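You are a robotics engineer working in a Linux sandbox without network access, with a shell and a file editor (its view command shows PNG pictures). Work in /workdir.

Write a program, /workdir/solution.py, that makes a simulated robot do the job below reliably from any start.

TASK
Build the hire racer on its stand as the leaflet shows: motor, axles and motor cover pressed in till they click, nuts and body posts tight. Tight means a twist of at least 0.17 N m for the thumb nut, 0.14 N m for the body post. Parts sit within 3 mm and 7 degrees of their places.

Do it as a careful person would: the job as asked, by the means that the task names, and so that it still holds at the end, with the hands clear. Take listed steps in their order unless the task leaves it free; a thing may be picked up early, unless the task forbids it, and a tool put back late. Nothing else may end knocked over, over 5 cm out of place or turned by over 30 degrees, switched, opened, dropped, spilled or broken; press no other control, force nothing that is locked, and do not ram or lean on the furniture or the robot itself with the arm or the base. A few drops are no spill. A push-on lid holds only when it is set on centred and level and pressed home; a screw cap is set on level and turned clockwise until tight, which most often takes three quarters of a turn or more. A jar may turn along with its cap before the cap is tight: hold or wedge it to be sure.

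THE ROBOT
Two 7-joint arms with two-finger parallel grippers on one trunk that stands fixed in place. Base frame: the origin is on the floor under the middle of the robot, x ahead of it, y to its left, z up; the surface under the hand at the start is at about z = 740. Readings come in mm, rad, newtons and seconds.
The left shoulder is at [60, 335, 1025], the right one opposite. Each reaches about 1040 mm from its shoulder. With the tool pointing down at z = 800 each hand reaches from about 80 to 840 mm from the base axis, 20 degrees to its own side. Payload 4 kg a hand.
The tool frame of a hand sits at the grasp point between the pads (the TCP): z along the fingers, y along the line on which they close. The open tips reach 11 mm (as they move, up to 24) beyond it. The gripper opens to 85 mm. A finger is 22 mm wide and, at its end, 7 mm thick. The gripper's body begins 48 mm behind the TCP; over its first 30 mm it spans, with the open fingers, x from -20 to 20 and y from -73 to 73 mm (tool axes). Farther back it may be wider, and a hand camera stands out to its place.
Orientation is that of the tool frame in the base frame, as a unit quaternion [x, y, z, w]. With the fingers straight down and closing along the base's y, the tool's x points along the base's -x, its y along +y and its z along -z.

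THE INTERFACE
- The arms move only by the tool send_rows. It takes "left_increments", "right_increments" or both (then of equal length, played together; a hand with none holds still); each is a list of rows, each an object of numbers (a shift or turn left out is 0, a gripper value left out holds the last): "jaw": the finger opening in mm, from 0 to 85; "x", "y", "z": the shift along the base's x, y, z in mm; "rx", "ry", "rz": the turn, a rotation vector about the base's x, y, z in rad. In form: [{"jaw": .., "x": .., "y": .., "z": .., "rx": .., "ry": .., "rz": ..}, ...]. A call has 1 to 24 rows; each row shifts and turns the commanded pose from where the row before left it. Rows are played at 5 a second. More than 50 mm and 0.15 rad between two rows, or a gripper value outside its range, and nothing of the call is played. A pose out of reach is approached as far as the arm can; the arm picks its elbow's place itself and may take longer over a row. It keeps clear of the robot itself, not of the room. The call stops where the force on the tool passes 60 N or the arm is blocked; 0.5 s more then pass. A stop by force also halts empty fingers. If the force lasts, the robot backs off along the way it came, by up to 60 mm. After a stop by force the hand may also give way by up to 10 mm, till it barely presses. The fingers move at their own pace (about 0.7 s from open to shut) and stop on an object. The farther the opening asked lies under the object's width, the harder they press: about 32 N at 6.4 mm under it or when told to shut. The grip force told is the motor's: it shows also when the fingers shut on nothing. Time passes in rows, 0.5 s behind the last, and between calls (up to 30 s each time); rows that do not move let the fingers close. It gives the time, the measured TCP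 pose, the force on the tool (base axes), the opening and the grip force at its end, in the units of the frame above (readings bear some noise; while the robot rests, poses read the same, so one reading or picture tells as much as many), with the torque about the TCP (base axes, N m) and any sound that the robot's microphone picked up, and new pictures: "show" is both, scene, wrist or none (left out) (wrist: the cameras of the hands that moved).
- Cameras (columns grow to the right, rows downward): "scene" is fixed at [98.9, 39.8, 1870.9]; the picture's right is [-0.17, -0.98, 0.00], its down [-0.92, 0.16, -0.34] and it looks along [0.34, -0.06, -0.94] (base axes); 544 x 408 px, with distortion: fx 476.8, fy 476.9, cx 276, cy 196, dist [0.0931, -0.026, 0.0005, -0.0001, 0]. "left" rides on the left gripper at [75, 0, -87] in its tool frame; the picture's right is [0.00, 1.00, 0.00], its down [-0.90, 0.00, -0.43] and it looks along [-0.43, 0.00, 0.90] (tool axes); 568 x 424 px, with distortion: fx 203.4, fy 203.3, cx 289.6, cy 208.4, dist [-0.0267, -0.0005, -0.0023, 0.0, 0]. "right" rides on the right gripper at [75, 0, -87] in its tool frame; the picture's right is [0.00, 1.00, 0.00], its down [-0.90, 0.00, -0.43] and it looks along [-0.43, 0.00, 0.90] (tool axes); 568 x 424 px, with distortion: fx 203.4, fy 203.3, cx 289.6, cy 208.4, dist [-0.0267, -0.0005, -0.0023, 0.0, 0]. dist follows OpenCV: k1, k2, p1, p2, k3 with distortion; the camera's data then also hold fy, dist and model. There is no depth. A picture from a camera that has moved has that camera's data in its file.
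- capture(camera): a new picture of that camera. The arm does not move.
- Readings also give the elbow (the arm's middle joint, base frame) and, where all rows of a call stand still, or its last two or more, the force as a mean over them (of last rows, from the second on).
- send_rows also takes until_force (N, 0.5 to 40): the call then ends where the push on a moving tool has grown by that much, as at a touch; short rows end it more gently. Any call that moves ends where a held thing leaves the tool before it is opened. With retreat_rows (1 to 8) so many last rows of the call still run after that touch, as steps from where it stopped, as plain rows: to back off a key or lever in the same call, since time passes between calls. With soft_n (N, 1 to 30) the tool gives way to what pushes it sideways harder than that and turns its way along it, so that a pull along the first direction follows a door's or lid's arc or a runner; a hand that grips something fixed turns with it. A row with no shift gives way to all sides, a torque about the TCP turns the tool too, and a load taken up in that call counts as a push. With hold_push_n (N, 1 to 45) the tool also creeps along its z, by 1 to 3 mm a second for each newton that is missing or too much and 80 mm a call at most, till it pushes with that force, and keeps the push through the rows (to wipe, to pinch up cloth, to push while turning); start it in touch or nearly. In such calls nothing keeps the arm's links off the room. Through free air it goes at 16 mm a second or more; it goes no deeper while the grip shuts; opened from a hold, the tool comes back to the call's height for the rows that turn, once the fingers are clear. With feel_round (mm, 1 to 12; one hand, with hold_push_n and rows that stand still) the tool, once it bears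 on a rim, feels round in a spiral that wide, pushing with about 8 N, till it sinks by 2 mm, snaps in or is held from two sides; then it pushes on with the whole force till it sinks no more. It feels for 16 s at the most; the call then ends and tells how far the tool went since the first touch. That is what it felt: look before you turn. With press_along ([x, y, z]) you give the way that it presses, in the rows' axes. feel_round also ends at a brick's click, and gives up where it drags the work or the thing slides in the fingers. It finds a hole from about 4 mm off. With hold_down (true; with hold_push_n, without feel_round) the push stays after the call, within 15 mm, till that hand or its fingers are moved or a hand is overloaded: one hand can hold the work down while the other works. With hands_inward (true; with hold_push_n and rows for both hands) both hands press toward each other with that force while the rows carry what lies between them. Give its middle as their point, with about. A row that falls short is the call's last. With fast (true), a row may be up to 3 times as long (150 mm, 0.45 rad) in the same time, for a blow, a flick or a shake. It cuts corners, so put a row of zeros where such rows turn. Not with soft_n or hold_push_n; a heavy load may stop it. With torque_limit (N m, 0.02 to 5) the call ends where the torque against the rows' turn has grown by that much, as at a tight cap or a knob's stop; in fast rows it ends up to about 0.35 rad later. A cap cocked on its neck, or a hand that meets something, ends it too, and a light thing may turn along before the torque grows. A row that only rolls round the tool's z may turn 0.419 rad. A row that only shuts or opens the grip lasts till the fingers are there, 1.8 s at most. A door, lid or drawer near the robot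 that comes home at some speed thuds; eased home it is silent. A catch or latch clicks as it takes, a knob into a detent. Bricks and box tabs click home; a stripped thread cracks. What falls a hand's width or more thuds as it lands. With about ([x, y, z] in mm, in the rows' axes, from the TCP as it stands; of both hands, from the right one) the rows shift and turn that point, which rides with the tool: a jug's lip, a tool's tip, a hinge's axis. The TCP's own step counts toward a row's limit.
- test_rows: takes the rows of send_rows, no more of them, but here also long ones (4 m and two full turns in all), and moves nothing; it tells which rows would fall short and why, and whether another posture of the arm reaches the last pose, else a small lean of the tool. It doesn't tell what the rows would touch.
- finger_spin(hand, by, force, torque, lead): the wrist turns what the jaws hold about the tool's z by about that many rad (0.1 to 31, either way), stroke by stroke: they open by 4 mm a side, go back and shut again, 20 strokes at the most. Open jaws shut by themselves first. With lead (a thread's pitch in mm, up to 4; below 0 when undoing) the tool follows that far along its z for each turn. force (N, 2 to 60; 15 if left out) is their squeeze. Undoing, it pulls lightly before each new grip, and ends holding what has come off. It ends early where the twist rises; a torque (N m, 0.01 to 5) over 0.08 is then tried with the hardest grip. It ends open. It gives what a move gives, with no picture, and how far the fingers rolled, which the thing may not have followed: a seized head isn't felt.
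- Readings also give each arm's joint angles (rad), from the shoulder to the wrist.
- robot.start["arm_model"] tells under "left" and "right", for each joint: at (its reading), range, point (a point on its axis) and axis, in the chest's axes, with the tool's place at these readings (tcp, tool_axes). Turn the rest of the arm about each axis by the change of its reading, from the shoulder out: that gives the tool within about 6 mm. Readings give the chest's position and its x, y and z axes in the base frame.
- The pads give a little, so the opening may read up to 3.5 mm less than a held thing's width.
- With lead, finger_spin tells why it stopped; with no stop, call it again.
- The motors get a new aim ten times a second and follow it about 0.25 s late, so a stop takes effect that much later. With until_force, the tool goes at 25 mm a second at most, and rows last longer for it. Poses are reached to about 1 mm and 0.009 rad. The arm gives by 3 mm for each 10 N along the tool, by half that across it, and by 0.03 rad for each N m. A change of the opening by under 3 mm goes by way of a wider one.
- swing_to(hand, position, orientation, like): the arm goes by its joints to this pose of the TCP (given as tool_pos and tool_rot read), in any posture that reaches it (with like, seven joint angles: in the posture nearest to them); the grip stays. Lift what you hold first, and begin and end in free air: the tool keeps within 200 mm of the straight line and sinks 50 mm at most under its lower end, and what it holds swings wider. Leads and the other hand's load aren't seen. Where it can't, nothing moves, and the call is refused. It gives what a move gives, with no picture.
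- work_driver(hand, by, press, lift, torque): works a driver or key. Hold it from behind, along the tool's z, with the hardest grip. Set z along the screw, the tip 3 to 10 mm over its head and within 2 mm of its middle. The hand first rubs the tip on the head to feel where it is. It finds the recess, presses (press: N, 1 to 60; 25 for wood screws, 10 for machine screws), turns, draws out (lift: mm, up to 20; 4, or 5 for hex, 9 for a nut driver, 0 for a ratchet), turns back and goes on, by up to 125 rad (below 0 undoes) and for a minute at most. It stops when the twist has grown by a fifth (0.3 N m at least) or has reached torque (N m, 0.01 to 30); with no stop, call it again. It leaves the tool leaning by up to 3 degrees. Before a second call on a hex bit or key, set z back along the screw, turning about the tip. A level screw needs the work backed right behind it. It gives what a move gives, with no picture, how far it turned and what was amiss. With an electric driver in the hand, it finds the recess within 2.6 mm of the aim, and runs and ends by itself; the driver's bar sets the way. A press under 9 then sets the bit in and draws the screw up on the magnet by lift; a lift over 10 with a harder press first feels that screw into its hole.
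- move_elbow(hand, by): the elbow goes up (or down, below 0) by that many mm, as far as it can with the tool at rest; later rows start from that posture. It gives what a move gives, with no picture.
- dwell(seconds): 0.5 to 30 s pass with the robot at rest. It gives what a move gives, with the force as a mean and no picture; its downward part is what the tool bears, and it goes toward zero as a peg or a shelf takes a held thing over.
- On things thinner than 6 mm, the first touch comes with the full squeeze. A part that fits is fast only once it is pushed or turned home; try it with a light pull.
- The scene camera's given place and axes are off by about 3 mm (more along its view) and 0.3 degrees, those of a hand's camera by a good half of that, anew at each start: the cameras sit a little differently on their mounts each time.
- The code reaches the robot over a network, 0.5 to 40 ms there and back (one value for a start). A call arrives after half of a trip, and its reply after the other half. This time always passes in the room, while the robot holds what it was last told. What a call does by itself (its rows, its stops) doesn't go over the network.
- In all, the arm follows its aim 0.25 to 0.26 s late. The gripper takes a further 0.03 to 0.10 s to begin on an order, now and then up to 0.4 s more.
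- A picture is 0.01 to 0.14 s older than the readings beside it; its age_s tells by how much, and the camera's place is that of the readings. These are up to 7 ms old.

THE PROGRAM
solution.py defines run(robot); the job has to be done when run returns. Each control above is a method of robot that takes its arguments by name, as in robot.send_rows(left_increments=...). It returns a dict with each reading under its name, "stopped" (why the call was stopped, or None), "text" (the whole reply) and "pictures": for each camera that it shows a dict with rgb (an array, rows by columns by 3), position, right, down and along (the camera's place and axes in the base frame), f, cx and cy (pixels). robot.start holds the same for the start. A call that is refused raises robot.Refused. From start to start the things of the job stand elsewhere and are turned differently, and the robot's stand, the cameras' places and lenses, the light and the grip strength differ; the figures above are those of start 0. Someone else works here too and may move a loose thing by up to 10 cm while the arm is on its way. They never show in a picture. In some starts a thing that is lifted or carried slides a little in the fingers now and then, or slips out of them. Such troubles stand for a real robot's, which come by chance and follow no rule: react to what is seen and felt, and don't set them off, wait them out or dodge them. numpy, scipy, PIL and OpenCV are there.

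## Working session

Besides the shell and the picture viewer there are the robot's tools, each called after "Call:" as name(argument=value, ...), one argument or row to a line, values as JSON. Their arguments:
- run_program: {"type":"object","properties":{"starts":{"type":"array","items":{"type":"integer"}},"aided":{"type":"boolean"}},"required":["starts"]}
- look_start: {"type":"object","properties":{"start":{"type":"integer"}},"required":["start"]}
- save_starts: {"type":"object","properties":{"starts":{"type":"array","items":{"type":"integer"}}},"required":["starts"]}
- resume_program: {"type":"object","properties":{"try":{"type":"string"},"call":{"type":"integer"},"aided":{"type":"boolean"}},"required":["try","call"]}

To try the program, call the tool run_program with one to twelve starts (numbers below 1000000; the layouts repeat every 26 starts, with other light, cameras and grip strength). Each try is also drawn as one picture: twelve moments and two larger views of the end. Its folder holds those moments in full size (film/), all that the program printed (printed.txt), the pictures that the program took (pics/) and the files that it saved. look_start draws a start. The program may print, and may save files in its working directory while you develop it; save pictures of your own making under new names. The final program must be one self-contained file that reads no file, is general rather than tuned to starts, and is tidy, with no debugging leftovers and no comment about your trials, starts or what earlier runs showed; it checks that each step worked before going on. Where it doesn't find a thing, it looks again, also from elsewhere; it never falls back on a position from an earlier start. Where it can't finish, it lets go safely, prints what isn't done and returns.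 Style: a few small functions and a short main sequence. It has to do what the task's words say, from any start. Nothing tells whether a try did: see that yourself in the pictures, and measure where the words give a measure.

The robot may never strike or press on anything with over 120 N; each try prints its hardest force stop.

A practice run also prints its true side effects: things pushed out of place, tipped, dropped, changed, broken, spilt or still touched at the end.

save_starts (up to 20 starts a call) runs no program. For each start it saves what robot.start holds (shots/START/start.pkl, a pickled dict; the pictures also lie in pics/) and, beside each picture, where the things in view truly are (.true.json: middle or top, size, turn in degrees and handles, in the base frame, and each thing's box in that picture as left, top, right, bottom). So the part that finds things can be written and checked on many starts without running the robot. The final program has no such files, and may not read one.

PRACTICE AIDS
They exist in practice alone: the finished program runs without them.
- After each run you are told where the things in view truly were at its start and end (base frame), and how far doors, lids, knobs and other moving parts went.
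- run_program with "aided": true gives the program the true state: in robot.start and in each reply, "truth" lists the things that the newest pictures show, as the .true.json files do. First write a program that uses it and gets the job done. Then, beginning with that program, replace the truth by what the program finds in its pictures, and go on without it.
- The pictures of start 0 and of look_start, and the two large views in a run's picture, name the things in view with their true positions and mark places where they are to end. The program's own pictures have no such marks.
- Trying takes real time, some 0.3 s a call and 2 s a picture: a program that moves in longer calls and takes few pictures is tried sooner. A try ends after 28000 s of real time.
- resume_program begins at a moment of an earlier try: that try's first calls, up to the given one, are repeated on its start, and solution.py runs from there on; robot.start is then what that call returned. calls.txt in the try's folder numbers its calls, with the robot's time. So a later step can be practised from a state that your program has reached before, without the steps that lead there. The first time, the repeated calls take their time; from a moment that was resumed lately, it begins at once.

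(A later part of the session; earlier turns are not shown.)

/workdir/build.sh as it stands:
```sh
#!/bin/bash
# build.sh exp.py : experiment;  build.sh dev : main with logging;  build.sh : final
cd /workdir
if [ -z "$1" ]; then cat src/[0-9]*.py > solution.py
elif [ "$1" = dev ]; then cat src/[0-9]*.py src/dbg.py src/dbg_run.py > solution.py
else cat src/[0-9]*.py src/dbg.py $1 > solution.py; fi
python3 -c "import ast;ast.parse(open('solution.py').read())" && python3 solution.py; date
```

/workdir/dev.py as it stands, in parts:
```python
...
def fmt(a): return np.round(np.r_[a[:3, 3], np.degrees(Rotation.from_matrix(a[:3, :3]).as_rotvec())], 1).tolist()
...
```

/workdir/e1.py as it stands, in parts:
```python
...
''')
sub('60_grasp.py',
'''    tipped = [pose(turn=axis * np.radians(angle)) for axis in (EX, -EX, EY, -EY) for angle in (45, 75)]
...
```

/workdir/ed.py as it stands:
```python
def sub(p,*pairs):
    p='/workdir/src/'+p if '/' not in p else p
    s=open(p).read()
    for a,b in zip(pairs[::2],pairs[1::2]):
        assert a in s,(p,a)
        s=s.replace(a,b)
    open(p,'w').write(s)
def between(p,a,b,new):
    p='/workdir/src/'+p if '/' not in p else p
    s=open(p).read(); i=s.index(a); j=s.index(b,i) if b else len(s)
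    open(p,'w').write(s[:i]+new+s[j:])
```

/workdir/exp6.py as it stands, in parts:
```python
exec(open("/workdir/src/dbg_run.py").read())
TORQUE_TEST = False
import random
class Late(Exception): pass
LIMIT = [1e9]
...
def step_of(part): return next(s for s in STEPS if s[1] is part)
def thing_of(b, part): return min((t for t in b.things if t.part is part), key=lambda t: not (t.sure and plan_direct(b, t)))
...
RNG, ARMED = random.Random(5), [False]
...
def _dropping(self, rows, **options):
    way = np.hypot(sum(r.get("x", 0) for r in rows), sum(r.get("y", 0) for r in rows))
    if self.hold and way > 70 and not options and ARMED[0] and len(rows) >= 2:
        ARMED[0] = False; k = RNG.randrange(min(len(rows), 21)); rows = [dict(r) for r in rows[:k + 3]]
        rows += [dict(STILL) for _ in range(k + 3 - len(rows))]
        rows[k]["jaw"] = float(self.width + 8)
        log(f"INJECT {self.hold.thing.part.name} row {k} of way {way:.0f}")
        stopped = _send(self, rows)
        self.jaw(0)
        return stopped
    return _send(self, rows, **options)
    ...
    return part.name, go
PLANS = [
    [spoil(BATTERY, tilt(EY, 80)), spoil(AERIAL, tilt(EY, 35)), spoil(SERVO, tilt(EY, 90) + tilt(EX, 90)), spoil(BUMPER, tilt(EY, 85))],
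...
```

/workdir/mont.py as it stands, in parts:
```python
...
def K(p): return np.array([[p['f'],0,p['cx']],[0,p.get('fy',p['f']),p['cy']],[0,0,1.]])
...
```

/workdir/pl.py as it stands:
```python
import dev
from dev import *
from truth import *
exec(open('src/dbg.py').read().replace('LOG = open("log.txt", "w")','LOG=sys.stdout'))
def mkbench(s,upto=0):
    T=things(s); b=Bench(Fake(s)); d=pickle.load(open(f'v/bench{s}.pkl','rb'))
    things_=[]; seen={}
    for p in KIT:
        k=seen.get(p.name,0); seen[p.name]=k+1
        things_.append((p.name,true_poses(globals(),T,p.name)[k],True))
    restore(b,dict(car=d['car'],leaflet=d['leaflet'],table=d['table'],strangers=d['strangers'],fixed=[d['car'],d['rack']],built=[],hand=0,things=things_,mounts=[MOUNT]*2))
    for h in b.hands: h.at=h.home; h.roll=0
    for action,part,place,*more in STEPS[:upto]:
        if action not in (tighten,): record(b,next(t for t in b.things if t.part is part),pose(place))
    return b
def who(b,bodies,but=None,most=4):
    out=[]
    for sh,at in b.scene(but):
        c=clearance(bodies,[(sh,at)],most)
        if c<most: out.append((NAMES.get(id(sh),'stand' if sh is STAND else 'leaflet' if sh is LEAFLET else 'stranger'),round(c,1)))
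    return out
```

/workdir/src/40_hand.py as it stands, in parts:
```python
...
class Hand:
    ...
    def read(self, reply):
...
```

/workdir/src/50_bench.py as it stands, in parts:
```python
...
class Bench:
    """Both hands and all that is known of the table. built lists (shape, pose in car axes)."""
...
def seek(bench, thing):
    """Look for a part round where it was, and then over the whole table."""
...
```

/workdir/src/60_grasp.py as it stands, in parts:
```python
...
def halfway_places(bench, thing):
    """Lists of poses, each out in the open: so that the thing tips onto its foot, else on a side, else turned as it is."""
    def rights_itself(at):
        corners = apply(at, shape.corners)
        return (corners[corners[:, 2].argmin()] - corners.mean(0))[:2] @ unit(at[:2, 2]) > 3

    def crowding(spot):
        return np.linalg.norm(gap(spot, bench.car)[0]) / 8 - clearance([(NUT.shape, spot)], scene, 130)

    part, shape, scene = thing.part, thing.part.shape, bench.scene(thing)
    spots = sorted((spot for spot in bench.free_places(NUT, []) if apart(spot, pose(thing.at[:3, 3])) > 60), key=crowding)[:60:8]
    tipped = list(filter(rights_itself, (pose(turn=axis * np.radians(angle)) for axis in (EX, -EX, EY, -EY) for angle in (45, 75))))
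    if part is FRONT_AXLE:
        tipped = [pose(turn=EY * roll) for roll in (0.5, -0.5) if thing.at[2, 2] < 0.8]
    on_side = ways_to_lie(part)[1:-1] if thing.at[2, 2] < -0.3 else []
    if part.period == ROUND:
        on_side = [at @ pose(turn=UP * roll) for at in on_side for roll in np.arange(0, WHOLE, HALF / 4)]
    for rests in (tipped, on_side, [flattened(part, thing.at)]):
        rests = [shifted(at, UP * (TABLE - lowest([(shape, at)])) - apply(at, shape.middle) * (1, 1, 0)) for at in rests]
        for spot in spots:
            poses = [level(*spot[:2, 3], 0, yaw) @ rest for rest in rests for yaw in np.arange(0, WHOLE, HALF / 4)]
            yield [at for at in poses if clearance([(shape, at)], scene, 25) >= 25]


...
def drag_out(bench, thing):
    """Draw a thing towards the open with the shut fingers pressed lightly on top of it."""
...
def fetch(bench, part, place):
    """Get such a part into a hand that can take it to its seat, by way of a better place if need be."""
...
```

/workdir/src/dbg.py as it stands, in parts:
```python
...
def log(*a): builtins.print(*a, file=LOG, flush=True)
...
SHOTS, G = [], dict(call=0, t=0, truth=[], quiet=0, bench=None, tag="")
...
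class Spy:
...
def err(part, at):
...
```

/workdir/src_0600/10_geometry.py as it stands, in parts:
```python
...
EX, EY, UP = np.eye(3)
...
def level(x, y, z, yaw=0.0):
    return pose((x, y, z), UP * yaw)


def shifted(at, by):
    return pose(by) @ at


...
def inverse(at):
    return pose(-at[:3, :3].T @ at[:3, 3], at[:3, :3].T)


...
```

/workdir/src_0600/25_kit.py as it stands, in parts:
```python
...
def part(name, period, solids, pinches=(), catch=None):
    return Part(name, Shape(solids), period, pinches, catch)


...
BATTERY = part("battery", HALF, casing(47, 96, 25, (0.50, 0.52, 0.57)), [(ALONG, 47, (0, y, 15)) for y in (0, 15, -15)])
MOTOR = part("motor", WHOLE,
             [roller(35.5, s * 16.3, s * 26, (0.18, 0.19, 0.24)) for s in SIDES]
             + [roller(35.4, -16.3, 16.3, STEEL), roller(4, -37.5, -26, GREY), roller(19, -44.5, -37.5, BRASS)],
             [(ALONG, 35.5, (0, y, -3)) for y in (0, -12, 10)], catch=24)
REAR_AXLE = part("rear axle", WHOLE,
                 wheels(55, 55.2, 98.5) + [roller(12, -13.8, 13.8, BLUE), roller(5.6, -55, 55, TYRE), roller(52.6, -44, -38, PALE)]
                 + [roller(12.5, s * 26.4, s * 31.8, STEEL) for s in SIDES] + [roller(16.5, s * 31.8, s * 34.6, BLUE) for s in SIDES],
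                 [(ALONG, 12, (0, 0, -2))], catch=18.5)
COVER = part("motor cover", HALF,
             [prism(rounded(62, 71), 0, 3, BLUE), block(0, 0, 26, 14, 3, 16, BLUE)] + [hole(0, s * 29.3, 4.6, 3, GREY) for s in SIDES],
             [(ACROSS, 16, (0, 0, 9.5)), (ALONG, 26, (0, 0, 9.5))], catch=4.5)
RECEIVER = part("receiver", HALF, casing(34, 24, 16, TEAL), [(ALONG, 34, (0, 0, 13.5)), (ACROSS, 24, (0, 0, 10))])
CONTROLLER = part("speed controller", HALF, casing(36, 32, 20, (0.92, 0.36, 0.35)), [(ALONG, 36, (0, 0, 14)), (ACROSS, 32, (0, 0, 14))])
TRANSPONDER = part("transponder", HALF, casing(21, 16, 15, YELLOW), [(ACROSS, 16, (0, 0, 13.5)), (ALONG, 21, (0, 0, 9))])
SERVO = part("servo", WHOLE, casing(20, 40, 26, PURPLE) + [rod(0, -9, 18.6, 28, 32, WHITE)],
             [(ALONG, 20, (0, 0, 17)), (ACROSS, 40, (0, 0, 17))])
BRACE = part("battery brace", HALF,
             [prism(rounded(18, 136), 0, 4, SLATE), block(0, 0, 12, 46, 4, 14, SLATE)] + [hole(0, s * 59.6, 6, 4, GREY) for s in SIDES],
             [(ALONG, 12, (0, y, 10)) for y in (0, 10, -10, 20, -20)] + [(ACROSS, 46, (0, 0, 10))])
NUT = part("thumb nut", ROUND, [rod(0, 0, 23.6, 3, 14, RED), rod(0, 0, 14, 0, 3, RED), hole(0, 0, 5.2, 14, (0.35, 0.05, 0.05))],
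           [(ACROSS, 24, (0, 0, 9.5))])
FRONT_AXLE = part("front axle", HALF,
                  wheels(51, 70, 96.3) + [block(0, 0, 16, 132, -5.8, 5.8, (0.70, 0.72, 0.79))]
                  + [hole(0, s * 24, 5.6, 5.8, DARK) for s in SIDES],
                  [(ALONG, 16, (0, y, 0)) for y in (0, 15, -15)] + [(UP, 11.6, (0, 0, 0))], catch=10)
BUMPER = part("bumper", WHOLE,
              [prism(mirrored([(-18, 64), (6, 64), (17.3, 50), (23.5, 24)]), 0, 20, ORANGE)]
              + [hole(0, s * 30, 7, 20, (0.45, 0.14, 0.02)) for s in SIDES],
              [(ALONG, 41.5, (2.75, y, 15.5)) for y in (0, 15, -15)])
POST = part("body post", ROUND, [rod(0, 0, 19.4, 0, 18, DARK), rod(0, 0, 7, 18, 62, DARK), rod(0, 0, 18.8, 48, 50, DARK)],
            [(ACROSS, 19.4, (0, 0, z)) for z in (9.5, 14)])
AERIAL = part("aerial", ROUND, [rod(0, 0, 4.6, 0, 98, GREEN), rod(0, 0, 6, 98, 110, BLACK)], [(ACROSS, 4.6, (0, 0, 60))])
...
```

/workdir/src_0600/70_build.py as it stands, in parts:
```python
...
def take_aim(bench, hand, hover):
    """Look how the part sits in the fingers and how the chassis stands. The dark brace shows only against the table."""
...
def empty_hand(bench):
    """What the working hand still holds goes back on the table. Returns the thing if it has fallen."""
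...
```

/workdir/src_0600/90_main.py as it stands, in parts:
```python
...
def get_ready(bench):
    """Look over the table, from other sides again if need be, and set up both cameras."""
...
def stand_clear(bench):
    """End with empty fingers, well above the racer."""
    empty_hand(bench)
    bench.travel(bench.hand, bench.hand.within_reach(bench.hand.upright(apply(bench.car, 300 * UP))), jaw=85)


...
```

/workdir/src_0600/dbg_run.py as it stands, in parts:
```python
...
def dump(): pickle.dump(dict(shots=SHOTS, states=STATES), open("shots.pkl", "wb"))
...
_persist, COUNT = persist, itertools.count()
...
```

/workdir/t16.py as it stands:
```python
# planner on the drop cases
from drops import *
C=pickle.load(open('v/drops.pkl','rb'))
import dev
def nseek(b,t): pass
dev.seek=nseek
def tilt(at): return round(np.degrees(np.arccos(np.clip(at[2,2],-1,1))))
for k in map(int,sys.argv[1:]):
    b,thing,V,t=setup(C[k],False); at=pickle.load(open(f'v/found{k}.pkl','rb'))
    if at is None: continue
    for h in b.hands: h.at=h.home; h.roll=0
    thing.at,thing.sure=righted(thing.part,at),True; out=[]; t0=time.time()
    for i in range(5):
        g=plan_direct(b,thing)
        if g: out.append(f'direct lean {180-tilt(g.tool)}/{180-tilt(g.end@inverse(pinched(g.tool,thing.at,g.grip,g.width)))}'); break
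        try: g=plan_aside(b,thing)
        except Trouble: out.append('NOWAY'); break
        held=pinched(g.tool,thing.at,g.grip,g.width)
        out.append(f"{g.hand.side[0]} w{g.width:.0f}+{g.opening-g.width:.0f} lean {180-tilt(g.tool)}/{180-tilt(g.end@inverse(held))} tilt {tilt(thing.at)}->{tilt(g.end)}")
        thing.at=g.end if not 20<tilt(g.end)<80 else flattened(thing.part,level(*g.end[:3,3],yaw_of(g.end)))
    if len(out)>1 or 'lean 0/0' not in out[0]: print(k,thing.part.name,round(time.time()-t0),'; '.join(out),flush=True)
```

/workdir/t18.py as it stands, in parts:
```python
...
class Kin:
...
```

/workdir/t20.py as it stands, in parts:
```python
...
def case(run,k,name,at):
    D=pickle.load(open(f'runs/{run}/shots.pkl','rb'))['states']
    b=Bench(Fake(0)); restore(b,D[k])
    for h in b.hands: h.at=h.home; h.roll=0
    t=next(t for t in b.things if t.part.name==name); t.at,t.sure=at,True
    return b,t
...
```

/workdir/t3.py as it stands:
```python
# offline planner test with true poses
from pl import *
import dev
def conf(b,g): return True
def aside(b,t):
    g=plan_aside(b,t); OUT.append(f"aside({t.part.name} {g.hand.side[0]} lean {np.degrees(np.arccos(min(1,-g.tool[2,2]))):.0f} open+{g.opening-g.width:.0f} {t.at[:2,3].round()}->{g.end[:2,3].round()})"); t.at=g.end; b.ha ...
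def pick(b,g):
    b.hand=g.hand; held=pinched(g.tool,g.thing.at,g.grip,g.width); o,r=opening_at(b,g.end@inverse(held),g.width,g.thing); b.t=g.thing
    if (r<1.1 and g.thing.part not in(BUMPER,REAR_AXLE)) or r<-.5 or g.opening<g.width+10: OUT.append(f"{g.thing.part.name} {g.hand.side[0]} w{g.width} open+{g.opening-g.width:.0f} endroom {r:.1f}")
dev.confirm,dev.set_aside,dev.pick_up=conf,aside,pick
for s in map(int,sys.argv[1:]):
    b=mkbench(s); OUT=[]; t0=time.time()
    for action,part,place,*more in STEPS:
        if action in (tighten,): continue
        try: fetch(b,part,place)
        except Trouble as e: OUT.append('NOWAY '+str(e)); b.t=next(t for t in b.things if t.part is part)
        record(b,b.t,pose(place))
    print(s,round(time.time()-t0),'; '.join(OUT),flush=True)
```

```bash
cd /workdir; export OMP_NUM_THREADS=1; sed -i 's/        try: g=plan_aside(b,thing)/        g=plan_aside(b,thing)/; s/        except Trouble: out.append(.NOWAY.); break/        if not g: out.append("NOWAY"); break/' t16.py
(timeout 500 python3 t3.py 0 1 2 3 4 5 6 7 8 9 10 11 2>&1 | grep -v "^  \|^TROUBLE" | cut -c1-420 > v/o1.txt) & (timeout 500 python3 t4.py start1{2,3,4,5,6,7,8,9} start2{0,1,2,3} 2>&1 | grep -v "^  \|^TROUBLE" | cut -c1-420 > v/o2.txt); wait; cat v/o1.txt v/o2.txt
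```

```text
0 19 aside(front axle l lean 0 open+16 [396. -85.]->[400. 325.]); aside(motor cover r lean 12 open+16 [ 776. -408.]->[ 500. -300.]); battery brace l w12 open+7 endroom 6.3
1 24 aside(thumb nut r lean 0 open+16 [ 675. -114.]->[ 475. -175.]); aside(thumb nut r lean 30 open+16 [ 839. -180.]->[ 575. -175.]); aside(body post r lean 12 open+16 [ 755. -158.]->[450.  25.]); aside(body post r lean 0 open+16 [ 656. -382.]->[ 550. -175.])
2 6 
3 40 aside(motor cover r lean 0 open+16 [667. -57.]->[ 450. -200.]); aside(body post r lean 0 open+16 [ 671. -158.]->[425. 175.]); aside(body post r lean 38 open+16 [ 623. -163.]->[650. 275.]); aside(receiver l lean 38 open+16 [845. 290.]->[650. 350.]); aside(battery brace l lean 0 open+7 [445. 127.]->[ 450. -175.]); aside(bumper l lean 0 open+16 [666. 134.]->[600. 325.])
4 36 aside(front axle l lean 0 open+16 [448.  -2.]->[525. 350.]); aside(body post r lean 0 open+16 [ 645. -162.]->[450.  25.]); aside(bumper l lean 12 open+16 [811. 367.]->[650. 275.]); aside(body post r lean 0 open+16 [ 631. -442.]->[ 550. -175.])
5 30 aside(front axle r lean 0 open+16 [ 450. -200.]->[450. 225.]); aside(receiver l lean 12 open+16 [759. 186.]->[675. 250.]); aside(thumb nut r lean 12 open+16 [ 782. -490.]->[ 600. -300.])
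6 21 aside(receiver l lean 30 open+16 [785. 189.]->[650. 275.]); aside(bumper l lean 12 open+16 [791. 319.]->[650. 250.]); aside(body post r lean 0 open+16 [ 539. -277.]->[450. -75.])
7 23 aside(battery l lean 15 open+16 [811. 187.]->[675. 300.]); aside(motor cover r lean 0 open+16 [ 494. -217.]->[ 525. -300.]); aside(transponder l lean 22 open+16 [723.  15.]->[675. -25.]); aside(thumb nut r lean 12 open+16 [732. -84.]->[ 675. -275.])
8 16 aside(motor cover r lean 12 open+16 [697.  -9.]->[ 525. -250.]); aside(body post r lean 0 open+16 [ 607. -320.]->[450. -75.])
9 8 aside(motor cover r lean 22 open+16 [ 787. -529.]->[ 550. -375.])
10 12 aside(body post r lean 0 open+16 [ 520. -281.]->[ 350. -325.])
11 21 aside(body post r lean 0 open+16 [ 694. -390.]->[675. -50.])
/workdir/t4.py:21: RuntimeWarning: invalid value encountered in arccos
12 25 aside(battery brace r lean 0 open+16 [ 550. -216.]->[ 575. -325.]); aside(motor cover r lean 30 open+16 [ 839. -431.]->[ 600. -425.]); aside(bumper l lean 12 open+16 [787. 282.]->[650. 200.]); aside(body post r lean 22 open+16 [ 824. -327.]->[ 500. -125.])
13 15 [thumb nut err=[0.2 -0.4 -0.8] yaw 0.0 truetilt 19 mytilt 18]; aside(thumb nut r lean 30 open+16 [ 478. -183.]->[350.  25.]); aside(servo l lean 12 open+16 [704. 255.]->[550. 225.]); battery brace l w12 open+4 endroom 6.3
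14 57 [body post err=[-0.8 -1.0 -1.2] yaw 0.0 truetilt 87 mytilt 90]; aside(transponder r lean 0 open+16 [ 524. -216.]->[500. -50.]); aside(body post r lean 0 open+16 [ 519. -290.]->[ 525. -350.]); aside(thumb nut r lean 12 open+16 [ 784. -257.]->[ 625. -325.]); aside(thumb nut r lean 12 open+16 [ 794. -409.]->[ 625. -325.]); aside(body post r lean 45 open+16 [ 673. -394.]->[ 625. -325.])
15 13 motor l w35.5 open+7 endroom 2.2; aside(body post r lean 0 open+16 [ 588. -349.]->[ 525. -175.])
16 36 [thumb nut err=[2.3 -0.2 -2.0] yaw 0.0 truetilt 20 mytilt 0]; aside(thumb nut r lean 38 open+11 [ 476. -205.]->[ 525. -375.]); aside(speed controller r lean 22 open+16 [231. 306.]->[300. 100.]); aside(body post r lean 12 open+16 [ 268. -357.]->[ 300. -150.])
17 23 [thumb nut err=[0.1 -0.8 -0.4] yaw 0.0 truetilt 0 mytilt 5]; aside(thumb nut l lean 12 open+16 [432. -50.]->[ 400. -175.])
18 8 aside(thumb nut r lean 0 open+16 [ 617. -195.]->[ 400. -275.])
19 4 
20 8 aside(thumb nut r lean 0 open+16 [ 431. -107.]->[ 475. -175.])
21 9 aside(thumb nut r lean 12 open+16 [ 793. -299.]->[ 525. -225.])
22 4 aside(servo l lean 22 open+16 [284. 383.]->[350. 275.])
23 17 [transponder err=[-0.4 -1.0 0.1] yaw -4.9 truetilt 0 mytilt 0]; aside(thumb nut l lean 0 open+16 [426. -74.]->[350.  75.]); aside(body post r lean 0 open+16 [ 719. -222.]->[ 525. -175.])
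```

```bash
cd /workdir; export OMP_NUM_THREADS=1; python3 - <<'E'
s=open('exp6.py').read()
s=s.replace('TORQUE_TEST = False\n','_whole = run\n')
i=s.index('PLANS = [')
s=s[:i]+'''def drag(part):
    def go(b):
        thing = thing_of(b, part); seek(b, thing); was = thing.at; drag_out(b, thing); log("DRAGGED", part.name, fmt(was), fmt(thing.at))
    return "drag " + part.name, go
def carry_drop(part):
    def go(b):
        ARMED[0] = True
        if part in (NUT, POST):
            def carry(b, part, place):
                hand, seat = fetch(b, part, place); take_aim(b, hand, b.car @ shifted(seat, 50 * UP) @ inverse(hand.hold.at))
                log("FETCHED", err(part, hand.at @ hand.hold.at)); empty_hand(b)
            others = [t for t in b.things if t.part is part and t is not thing_of(b, part)]
            for t in others: t.part = part._replace()
            try: _persist(b, carry, part, step_of(part)[2])
            finally:
                for t in others: t.part = part
        else: _persist(b, *step_of(part))
    return part.name, go
PLANS = [None, None,
    [drag(REAR_AXLE), drag(RECEIVER)] + [carry_drop(p) for p in (POST, AERIAL, NUT, FRONT_AXLE, BUMPER, SERVO, TRANSPONDER, BATTERY, BRACE, MOTOR)],
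    [carry_drop(p) for p in (BATTERY, MOTOR, REAR_AXLE, COVER, RECEIVER, CONTROLLER, TRANSPONDER, SERVO, BRACE, POST, NUT, FRONT_AXLE, BUMPER, AERIAL)]]
def run(robot):
    for index in range(4):
        try: os.mkdir(f"/workdir/v/lock{index}"); break
        except FileExistsError: pass
    if not PLANS[index]: return _whole(robot)
    RNG.seed(index); t0 = time.time()
    try:
        b = Bench(Spy(robot)); get_ready(b)
        for k, (name, go) in enumerate(PLANS[index]):
            if time.time() - t0 > 50 * 60: break
            G["tag"] = f"{k} {name}"; LIMIT[0] = G["t"] + 600
            log(f"SCENE {k} plan {index} {name} t={G['t']:.0f} call {G['call']} cpu {time.process_time():.0f} real {time.time() - t0:.0f}")
            try: go(b); log("DONE", name)
            except (Trouble, Late) as t:
                log(f"GAVE UP {name} {t}"); LIMIT[0] = 1e9
                try: empty_hand(b)
                except Trouble: b.hand.hold = None
            LIMIT[0] = 1e9; ARMED[0] = False; dump()
        stand_clear(b)
    except Exception:
        log("CRASH " + traceback.format_exc()); print(traceback.format_exc()[-600:])
    log(f"END t={G['t']:.0f} call {G['call']} cpu {time.process_time():.0f}"); dump()
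'''
s=s.replace('''k = RNG.randrange(min(len(rows), 21))''','''k = RNG.randrange(min(len(rows), 18))''')
open('exp7.py','w').write(s)
E
cat > t21.py <<'E'
from t20 import *
import dev
exec(open('t18.py').read().split('for s in map')[0].split('import dev')[1])
def nseek(b,t): print('seek',t.part.name)
dev.seek=nseek
for k,name,at in ((3,'rear axle',level(462.9,-136.1,767.7,np.radians(77.4))),(3,'thumb nut',level(420,80,740)),(3,'receiver',level(405,80,740)),(3,'motor',level(395,80,757.9))):
    b,t=case('025_start201',k,name,at); K=Kin(b)
    for h in b.hands: h.robot=K; h.mean=h.at
    t0=time.time()
    try: drag_out(b,t); print(name,[fmt(a) for a in K.trace[-22::4]],time.time()-t0)
    except Trouble as e: print(e)
E
(timeout 300 python3 t21.py 2>&1 | cut -c1-400 >v/o1.txt; timeout 200 python3 t18.py 3 7 2>&1 | cut -c1-700 >> v/o1.txt)& timeout 400 python3 t16.py $(seq 0 52) 2>&1 | cut -c1-200 > v/o2.txt; wait; cat v/o1.txt v/o2.txt
```

```text
seek rear axle
rear axle ['[521.9 -144.5 826.9 165.6 -70.4 0.0]', '[521.9 -144.5 818.9 165.6 -70.4 0.0]', '[514.1 -149.0 814.9 165.6 -70.4 0.0]', '[498.3 -158.1 814.9 165.6 -70.4 0.0]', '[482.6 -167.2 814.9 165.6 -70.4 0.0]', '[478.6 -169.5 844.9 165.6 -70.4 0.0]'] 0.1887822151184082
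there is no way to take the thumb nut
there is no way to take the receiver
there is no way to take the motor
3 4 battery n22 gap16 h80/90; motor n13 gap18 h90/100; rear ax n15 gap18 h66/100; speed c n21 gap15 h55/75; transpo n13 gap17 h80/80; servo n17 gap17 h80/80; battery n12 gap18 h83/98; thumb n n26 gap18 h104/135; thumb n n14 gap17 h102/105; front a n15 gap19 h80/90; aerial n20 gap20 h128/128
7 5 motor n12 gap19 h85/100; rear ax n15 gap19 h40/100; receive n16 gap17 h76/80; speed c n14 gap20 h65/73; servo n12 gap17 h80/80; battery n18 gap20 h77/98; thumb n n21 gap17 h105/135; front a n17 gap19 h80/90; bumper n21 gap17 h30/100; body po n21 gap10 h93/100; body po n29 gap17 h100/100; aerial n21 gap20 h118/128
0 battery 7 l w24+16 lean 0/45 tilt 90->45; direct lean 0/0
1 motor 1 r w36+11 lean 12/12 tilt 0->0; direct lean 0/0
3 motor cover 1 r w16+11 lean 15/3 tilt 13->0; direct lean 0/0
6 servo 6 l w32+16 lean 30/30 tilt 90->90; r w40+16 lean 30/60 tilt 90->0; direct lean 0/0
7 battery brace 4 r w18+16 lean 45/60 tilt 180->75; direct lean 0/0
8 body post 14 r w19+16 lean 26/26 tilt 90->90; r w19+16 lean 38/52 tilt 90->0; direct lean 0/0
9 aerial 31 r w5+4 lean 0/0 tilt 90->90; direct lean 30/60
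10 battery 6 l w24+16 lean 0/45 tilt 90->45; direct lean 0/0
11 motor 3 l w36+16 lean 12/12 tilt 0->0; direct lean 0/0
12 body post 6 l w20+16 lean 18/59 tilt 71->0; direct lean 0/0
14 receiver 1 r w34+16 lean 2/22 tilt 22->0; direct lean 0/0
15 speed controller 1 l w36+16 lean 31/60 tilt 90->0; direct lean 0/0
16 transponder 1 l w16+16 lean 10/4 tilt 11->0; direct lean 0/0
18 battery brace 2 r w12+16 lean 20/20 tilt 28->0; direct lean 0/0
20 thumb nut 31 r w24+16 lean 30/60 tilt 180->90; r w24+11 lean 33/60 tilt 90->0; direct lean 0/0
21 front axle 3 r w16+11 lean 5/15 tilt 16->0; direct lean 0/0
22 bumper 1 l w42+11 lean 37/0 tilt 45->0; direct lean 0/0
23 body post 14 l w19+11 lean 12/12 tilt 0->0; direct lean 0/0
24 aerial 1 direct lean 18/58
25 battery 2 r w47+16 lean 2/1 tilt 2->0; direct lean 0/0
26 motor 3 r w36+16 lean 22/33 tilt 55->0; direct lean 0/0
27 motor cover 11 l w71+16 lean 22/22 tilt 180->180; l w71+16 lean 58/47 tilt 180->75; direct lean 0/0
28 receiver 12 l w24+16 lean 30/60 tilt 180->90; l w24+16 lean 30/60 tilt 90->0; direct lean 0/0
29 battery 2 l w47+16 lean 12/17 tilt 6->0; direct lean 0/0
30 transponder 92 l w21+11 lean 12/12 tilt 90->90; l w21+16 lean 0/0 tilt 90->90; l w21+16 lean 0/0 tilt 90->90; l w21+16 lean 0/0 tilt 90->90; l w21+16 lean 0/0 tilt 90->90
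31 servo 1 r w20+16 lean 12/45 tilt 57->0; direct lean 0/0
37 body post 2 r w19+16 lean 0/0 tilt 0->0; direct lean 0/0
38 body post 11 l w19+16 lean 47/45 tilt 90->0; direct lean 0/0
```

```bash
cd /workdir; export OMP_NUM_THREADS=1; python3 - <<'E'
from ed import *
sub('60_grasp.py','for angle in (45, 75))))','for angle in (20, 45, 75))))')
s=open('t21.py').read()
s=s.replace("level(420,80,740)","level(392,80,740)").replace("level(405,80,740)","level(390,80,740)").replace("level(395,80,757.9)","level(380,80,757.9)").replace("except Trouble as e: print(e)","except Trouble as e: print(e,who(b,[(t.part.shape,t.at)],t,20))")
open('t21.py','w').write(s)
E
timeout 300 python3 t21.py 2>&1 | cut -c1-400 & timeout 280 python3 t16.py 30 39 40 41 42 43 44 45 46 47 48 49 50 51 52 2>&1 | cut -c1-200; wait
```

```text
seek rear axle
rear axle ['[521.9 -144.5 826.9 165.6 -70.4 0.0]', '[521.9 -144.5 818.9 165.6 -70.4 0.0]', '[514.1 -149.0 814.9 165.6 -70.4 0.0]', '[498.3 -158.1 814.9 165.6 -70.4 0.0]', '[482.6 -167.2 814.9 165.6 -70.4 0.0]', '[478.6 -169.5 844.9 165.6 -70.4 0.0]'] 0.1815803050994873
seek thumb nut
thumb nut ['[383.3 80.5 788.6 179.6 12.0 0.0]', '[383.3 80.5 780.6 179.6 12.0 0.0]', '[380.8 76.2 774.6 179.6 12.0 0.0]', '[370.8 58.8 774.6 179.6 12.0 0.0]', '[360.8 41.5 774.6 179.6 12.0 0.0]', '[358.3 37.2 804.6 179.6 12.0 0.0]'] 0.19071412086486816
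seek receiver
receiver ['[384.4 78.2 789.9 179.6 11.7 0.0]', '[384.4 78.2 781.9 179.6 11.7 0.0]', '[381.9 73.9 775.9 179.6 11.7 0.0]', '[371.9 56.5 775.9 179.6 11.7 0.0]', '[361.9 39.2 775.9 179.6 11.7 0.0]', '[359.4 34.9 805.9 179.6 11.7 0.0]'] 0.08996987342834473
seek motor
motor ['[384.1 72.9 809.4 169.7 -60.0 0.0]', '[384.1 72.9 801.4 169.7 -60.0 0.0]', '[384.1 67.9 795.4 169.7 -60.0 0.0]', '[384.1 47.9 795.4 169.7 -60.0 0.0]', '[384.1 27.9 795.4 169.7 -60.0 0.0]', '[384.1 22.9 825.4 169.7 -60.0 0.0]'] 0.13287734985351562
30 transponder 22 l w21+4 lean 12/58 tilt 90->20; l w21+16 lean 0/20 tilt 20->0; direct lean 0/0
39 aerial 123 NOWAY
40 battery 2 l w47+16 lean 12/12 tilt 0->0; direct lean 0/0
41 motor 2 r w36+16 lean 0/27 tilt 27->0; direct lean 0/0
46 transponder 26 NOWAY
50 thumb nut 41 r w24+16 lean 30/60 tilt 180->90; l w24+16 lean 30/60 tilt 90->0; direct lean 0/0
51 front axle 5 r w16+16 lean 21/0 tilt 21->0; direct lean 0/0
```

```bash
cd /workdir; rm -rf v/lock*; ./build.sh exp7.py
```

```text
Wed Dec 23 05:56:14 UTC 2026
```

Call:
run_program(
  starts=[211,209,212,215],
  aided=true,
)

```text
start 211: the program ran to its end; ended at 2319 s after 1341 calls; force stops 0; side effects: none; picture: runs/026_start211/film.png
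truly, at the start (base frame, mm): short battery middle [637.0, 373.0, 752.0], turned 40.0 degrees; steering servo middle [489.0, 260.0, 756.0], turned 159.0 degrees; speed controller middle [420.0, 423.0, 750.0], turned -55.0 degrees; radio receiver middle [845.0, 290.0, 748.0], turned 50.0 degrees; lap transponder middle [576.0, 268.0, 747.0], turned 171.0 degrees; battery brace middle [445.0, 127.0, 747.0], turned 19.0 degrees; foam bumper middle [669.0, 134.0, 750.0], turned 92.0 degrees; aerial tube middle [679.0, -210.0, 803.0], turned -104.0 degrees; electric motor middle [458.0, -230.0, 758.0], turned -64.0 degrees; rear axle middle [479.0, -335.0, 768.0], turned -96.0 degrees; front axle middle [432.0, -27.0, 766.0], turned -16.0 degrees; motor cover middle [667.0, -57.0, 748.0], turned 53.0 degrees; thumb nut middle [762.0, -408.0, 747.0], turned -138.0 degrees; thumb nut middle [546.0, -218.0, 747.0], turned 58.0 degrees; body post middle [671.0, -158.0, 771.0], turned 55.0 degrees; body post middle [623.0, -163.0, 771.0], turned 73.0 degrees
truly, at the end (base frame, mm): short battery middle [571.0, 0.0, 785.0], turned 90.0 degrees; steering servo middle [569.0, 121.0, 789.0], turned -89.0 degrees; speed controller middle [541.0, 65.0, 783.0], turned -89.0 degrees; radio receiver middle [601.0, 66.0, 781.0], turned -90.0 degrees; lap transponder middle [526.0, 111.0, 780.0], turned 90.0 degrees; battery brace middle [570.0, -1.0, 805.0], turned 0.0 degrees; foam bumper middle [669.0, 134.0, 750.0], turned 92.0 degrees; aerial tube middle [679.0, -210.0, 803.0], turned -104.0 degrees; electric motor middle [580.0, -60.0, 792.0], turned -89.0 degrees; rear axle middle [571.0, -97.0, 794.0], turned -90.0 degrees; front axle middle [432.0, -27.0, 766.0],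 turned -16.0 degrees; motor cover middle [571.0, -77.0, 820.0], turned -89.0 degrees; thumb nut middle [762.0, -408.0, 747.0], turned -138.0 degrees; thumb nut middle [527.0, -174.0, 747.0], turned 119.0 degrees; body post middle [550.0, 275.0, 771.0], turned -165.0 degrees; body post middle [425.0, 176.0, 771.0], turned 119.0 degrees
the battery slipped from the fingers; trying again
the motor slipped from the fingers; trying again
the body post slipped from the fingers; trying again
the motor cover slipped from the fingers; trying again
the receiver slipped from the fingers; trying again
the speed controller slipped from the fingers; trying again
the battery brace slipped from the fingers; trying again
the servo slipped from the fingers; trying again
the battery brace slipped from the fingers; trying again
the body post slipped from the fingers; trying again
there is no way to take the body post; trying again
the thumb nut slipped from the fingers; trying again

start 209: the program ran to its end; ended at 2008 s after 1136 calls; force stops 0; side effects: none; picture: runs/026_start209/film.png
truly, at the start (base frame, mm): short battery middle [588.0, 302.0, 752.0], turned -152.0 degrees; steering servo middle [443.0, 416.0, 756.0], turned -141.0 degrees; speed controller middle [387.0, 311.0, 750.0], turned 30.0 degrees; radio receiver middle [563.0, 478.0, 748.0], turned -171.0 degrees; lap transponder middle [389.0, 429.0, 747.0], turned 98.0 degrees; battery brace middle [433.0, 191.0, 747.0], turned 33.0 degrees; foam bumper middle [780.0, 404.0, 750.0], turned 162.0 degrees; aerial tube middle [650.0, -184.0, 803.0], turned -91.0 degrees; electric motor middle [454.0, -208.0, 758.0], turned -88.0 degrees; rear axle middle [480.0, -371.0, 768.0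], turned -113.0 degrees; front axle middle [417.0, 24.0, 766.0], turned -13.0 degrees; motor cover middle [562.0, -172.0, 748.0], turned 12.0 degrees; thumb nut middle [675.0, -114.0, 747.0], turned -124.0 degrees; thumb nut middle [839.0, -180.0, 747.0], turned -94.0 degrees; body post middle [755.0, -158.0, 771.0], turned -22.0 degrees; body post middle [656.0, -381.0, 771.0], turned -171.0 degrees
truly, at the end (base frame, mm): short battery middle [571.0, 0.0, 785.0], turned -90.0 degrees; steering servo middle [571.0, 121.0, 789.0], turned -90.0 degrees; speed controller middle [387.0, 311.0, 750.0], turned 30.0 degrees; radio receiver middle [599.0, 476.0, 748.0], turned -171.0 degrees; lap transponder middle [528.0, 111.0, 780.0], turned 90.0 degrees; battery brace middle [571.0, -1.0, 805.0], turned 180.0 degrees; foam bumper middle [571.0, 200.0, 783.0], turned 180.0 degrees; aerial tube middle [614.0, 107.0, 828.0], turned 33.0 degrees; electric motor middle [579.0, -60.0, 792.0], turned -90.0 degrees; rear axle middle [440.0, -348.0, 768.0], turned -112.0 degrees; front axle middle [570.0, 158.0, 792.0], turned 90.0 degrees; motor cover middle [562.0, -172.0, 748.0], turned 12.0 degrees; thumb nut middle [576.0, -274.0, 747.0], turned 126.0 degrees; thumb nut middle [839.0, -180.0, 747.0], turned -94.0 degrees; body post middle [755.0, -158.0, 771.0], turned -22.0 degrees; body post middle [426.0, -124.0, 771.0], turned -85.0 degrees
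the body post slipped from the fingers; trying again
the aerial slipped from the fingers; trying again
the thumb nut slipped from the fingers; trying again
the front axle slipped from the fingers; trying again
the bumper slipped from the fingers; trying again
the servo slipped from the fingers; trying again
the transponder slipped from the fingers; trying again
the battery slipped from the fingers; trying again
the battery brace slipped from the fingers; trying again
the motor slipped from the fingers; trying again

start 212: the program ran to its end; ended at 1564 s after 1028 calls; force stops 0; side effects: none; picture: runs/026_start212/film.png
truly, at the start (base frame, mm): short battery middle [514.0, 417.0, 752.0], turned 22.0 degrees; steering servo middle [658.0, 497.0, 756.0], turned -90.0 degrees; speed controller middle [450.0, 311.0, 750.0], turned -103.0 degrees; radio receiver middle [657.0, 251.0, 748.0], turned -10.0 degrees; lap transponder middle [366.0, 198.0, 747.0], turned 13.0 degrees; battery brace middle [435.0, 198.0, 747.0], turned 101.0 degrees; foam bumper middle [810.0, 364.0, 750.0], turned -24.0 degrees; aerial tube middle [673.0, -235.0, 803.0], turned -94.0 degrees; electric motor middle [455.0, -246.0, 758.0], turned -121.0 degrees; rear axle middle [508.0, -336.0, 768.0], turned -90.0 degrees; front axle middle [448.0, -2.0, 766.0], turned 0.0 degrees; motor cover middle [652.0, -21.0, 748.0], turned -174.0 degrees; thumb nut middle [434.0, -150.0, 747.0], turned -103.0 degrees; thumb nut middle [743.0, -345.0, 747.0], turned -138.0 degrees; body post middle [631.0, -442.0, 771.0], turned -25.0 degrees; body post middle [645.0, -162.0, 771.0], turned 78.0 degrees
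truly, at the end (base frame, mm): short battery middle [569.0, 0.0, 785.0], turned 89.0 degrees; steering servo middle [570.0, 122.0, 789.0], turned -91.0 degrees; speed controller middle [541.0, 66.0, 783.0], turned -91.0 degrees; radio receiver middle [601.0, 66.0, 781.0], turned 90.0 degrees; lap transponder middle [527.0, 113.0, 780.0], turned 90.0 degrees; battery brace middle [570.0, 1.0, 805.0], turned 0.0 degrees; foam bumper middle [572.0, 202.0, 783.0], turned 179.0 degrees; aerial tube middle [616.0, 110.0, 828.0], turned -2.0 degrees; electric motor middle [578.0, -60.0, 792.0], turned -90.0 degrees; rear axle middle [569.0, -97.0, 794.0], turned -90.0 degrees; front axle middle [571.0, 158.0, 792.0], turned 89.0 degrees; motor cover middle [569.0, -77.0, 820.0], turned -91.0 degrees; thumb nut middle [629.0, 0.0, 809.0], turned 66.0 degrees; thumb nut middle [510.0, 1.0, 810.0], turned -148.0 degrees; body post middle [601.0, 198.0, 824.0], turned -73.0 degrees; body post middle [541.0, 198.0, 824.0], turned -30.0 degrees
the fingers met something on their way down; trying again
the racer is built

start 215: the program ran to its end; ended at 1424 s after 950 calls; force stops 0; side effects: none; picture: runs/026_start215/film.png
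truly, at the start (base frame, mm): short battery middle [811.0, 187.0, 752.0], turned -170.0 degrees; steering servo middle [644.0, 192.0, 756.0], turned -18.0 degrees; speed controller middle [444.0, 85.0, 750.0], turned 4.0 degrees; radio receiver middle [551.0, 255.0, 748.0], turned -151.0 degrees; lap transponder middle [723.0, 15.0, 747.0], turned -12.0 degrees; battery brace middle [379.0, 146.0, 747.0], turned 75.0 degrees; foam bumper middle [498.0, 381.0, 750.0], turned -34.0 degrees; aerial tube middle [668.0, -334.0, 803.0], turned -93.0 degrees; electric motor middle [523.0, -342.0, 758.0], turned -61.0 degrees; rear axle middle [495.0, -436.0, 768.0], turned -93.0 degrees; front axle middle [392.0, -168.0, 766.0], turned -1.0 degrees; motor cover middle [494.0, -217.0, 748.0], turned 0.0 degrees; thumb nut middle [770.0, -376.0, 747.0], turned -87.0 degrees; thumb nut middle [732.0, -84.0, 747.0], turned 126.0 degrees; body post middle [690.0, -217.0, 771.0], turned 9.0 degrees; body post middle [753.0, -434.0, 771.0], turned -105.0 degrees
truly, at the end (base frame, mm): short battery middle [569.0, -100.0, 785.0], turned -90.0 degrees; steering servo middle [570.0, 21.0, 789.0], turned -91.0 degrees; speed controller middle [541.0, -34.0, 783.0], turned 89.0 degrees; radio receiver middle [601.0, -35.0, 781.0], turned -91.0 degrees; lap transponder middle [528.0, 12.0, 780.0], turned -90.0 degrees; battery brace middle [570.0, -101.0, 805.0], turned 179.0 degrees; foam bumper middle [572.0, 101.0, 783.0], turned 179.0 degrees; aerial tube middle [613.0, 9.0, 828.0], turned -61.0 degrees; electric motor middle [578.0, -160.0, 792.0], turned -90.0 degrees; rear axle middle [568.0, -197.0, 794.0], turned -90.0 degrees; front axle middle [571.0, 58.0, 792.0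], turned -91.0 degrees; motor cover middle [569.0, -177.0, 820.0], turned 90.0 degrees; thumb nut middle [510.0, -100.0, 809.0], turned 165.0 degrees; thumb nut middle [629.0, -101.0, 809.0], turned 155.0 degrees; body post middle [541.0, 98.0, 824.0], turned -161.0 degrees; body post middle [601.0, 98.0, 824.0], turned -159.0 degrees
the racer is built
```

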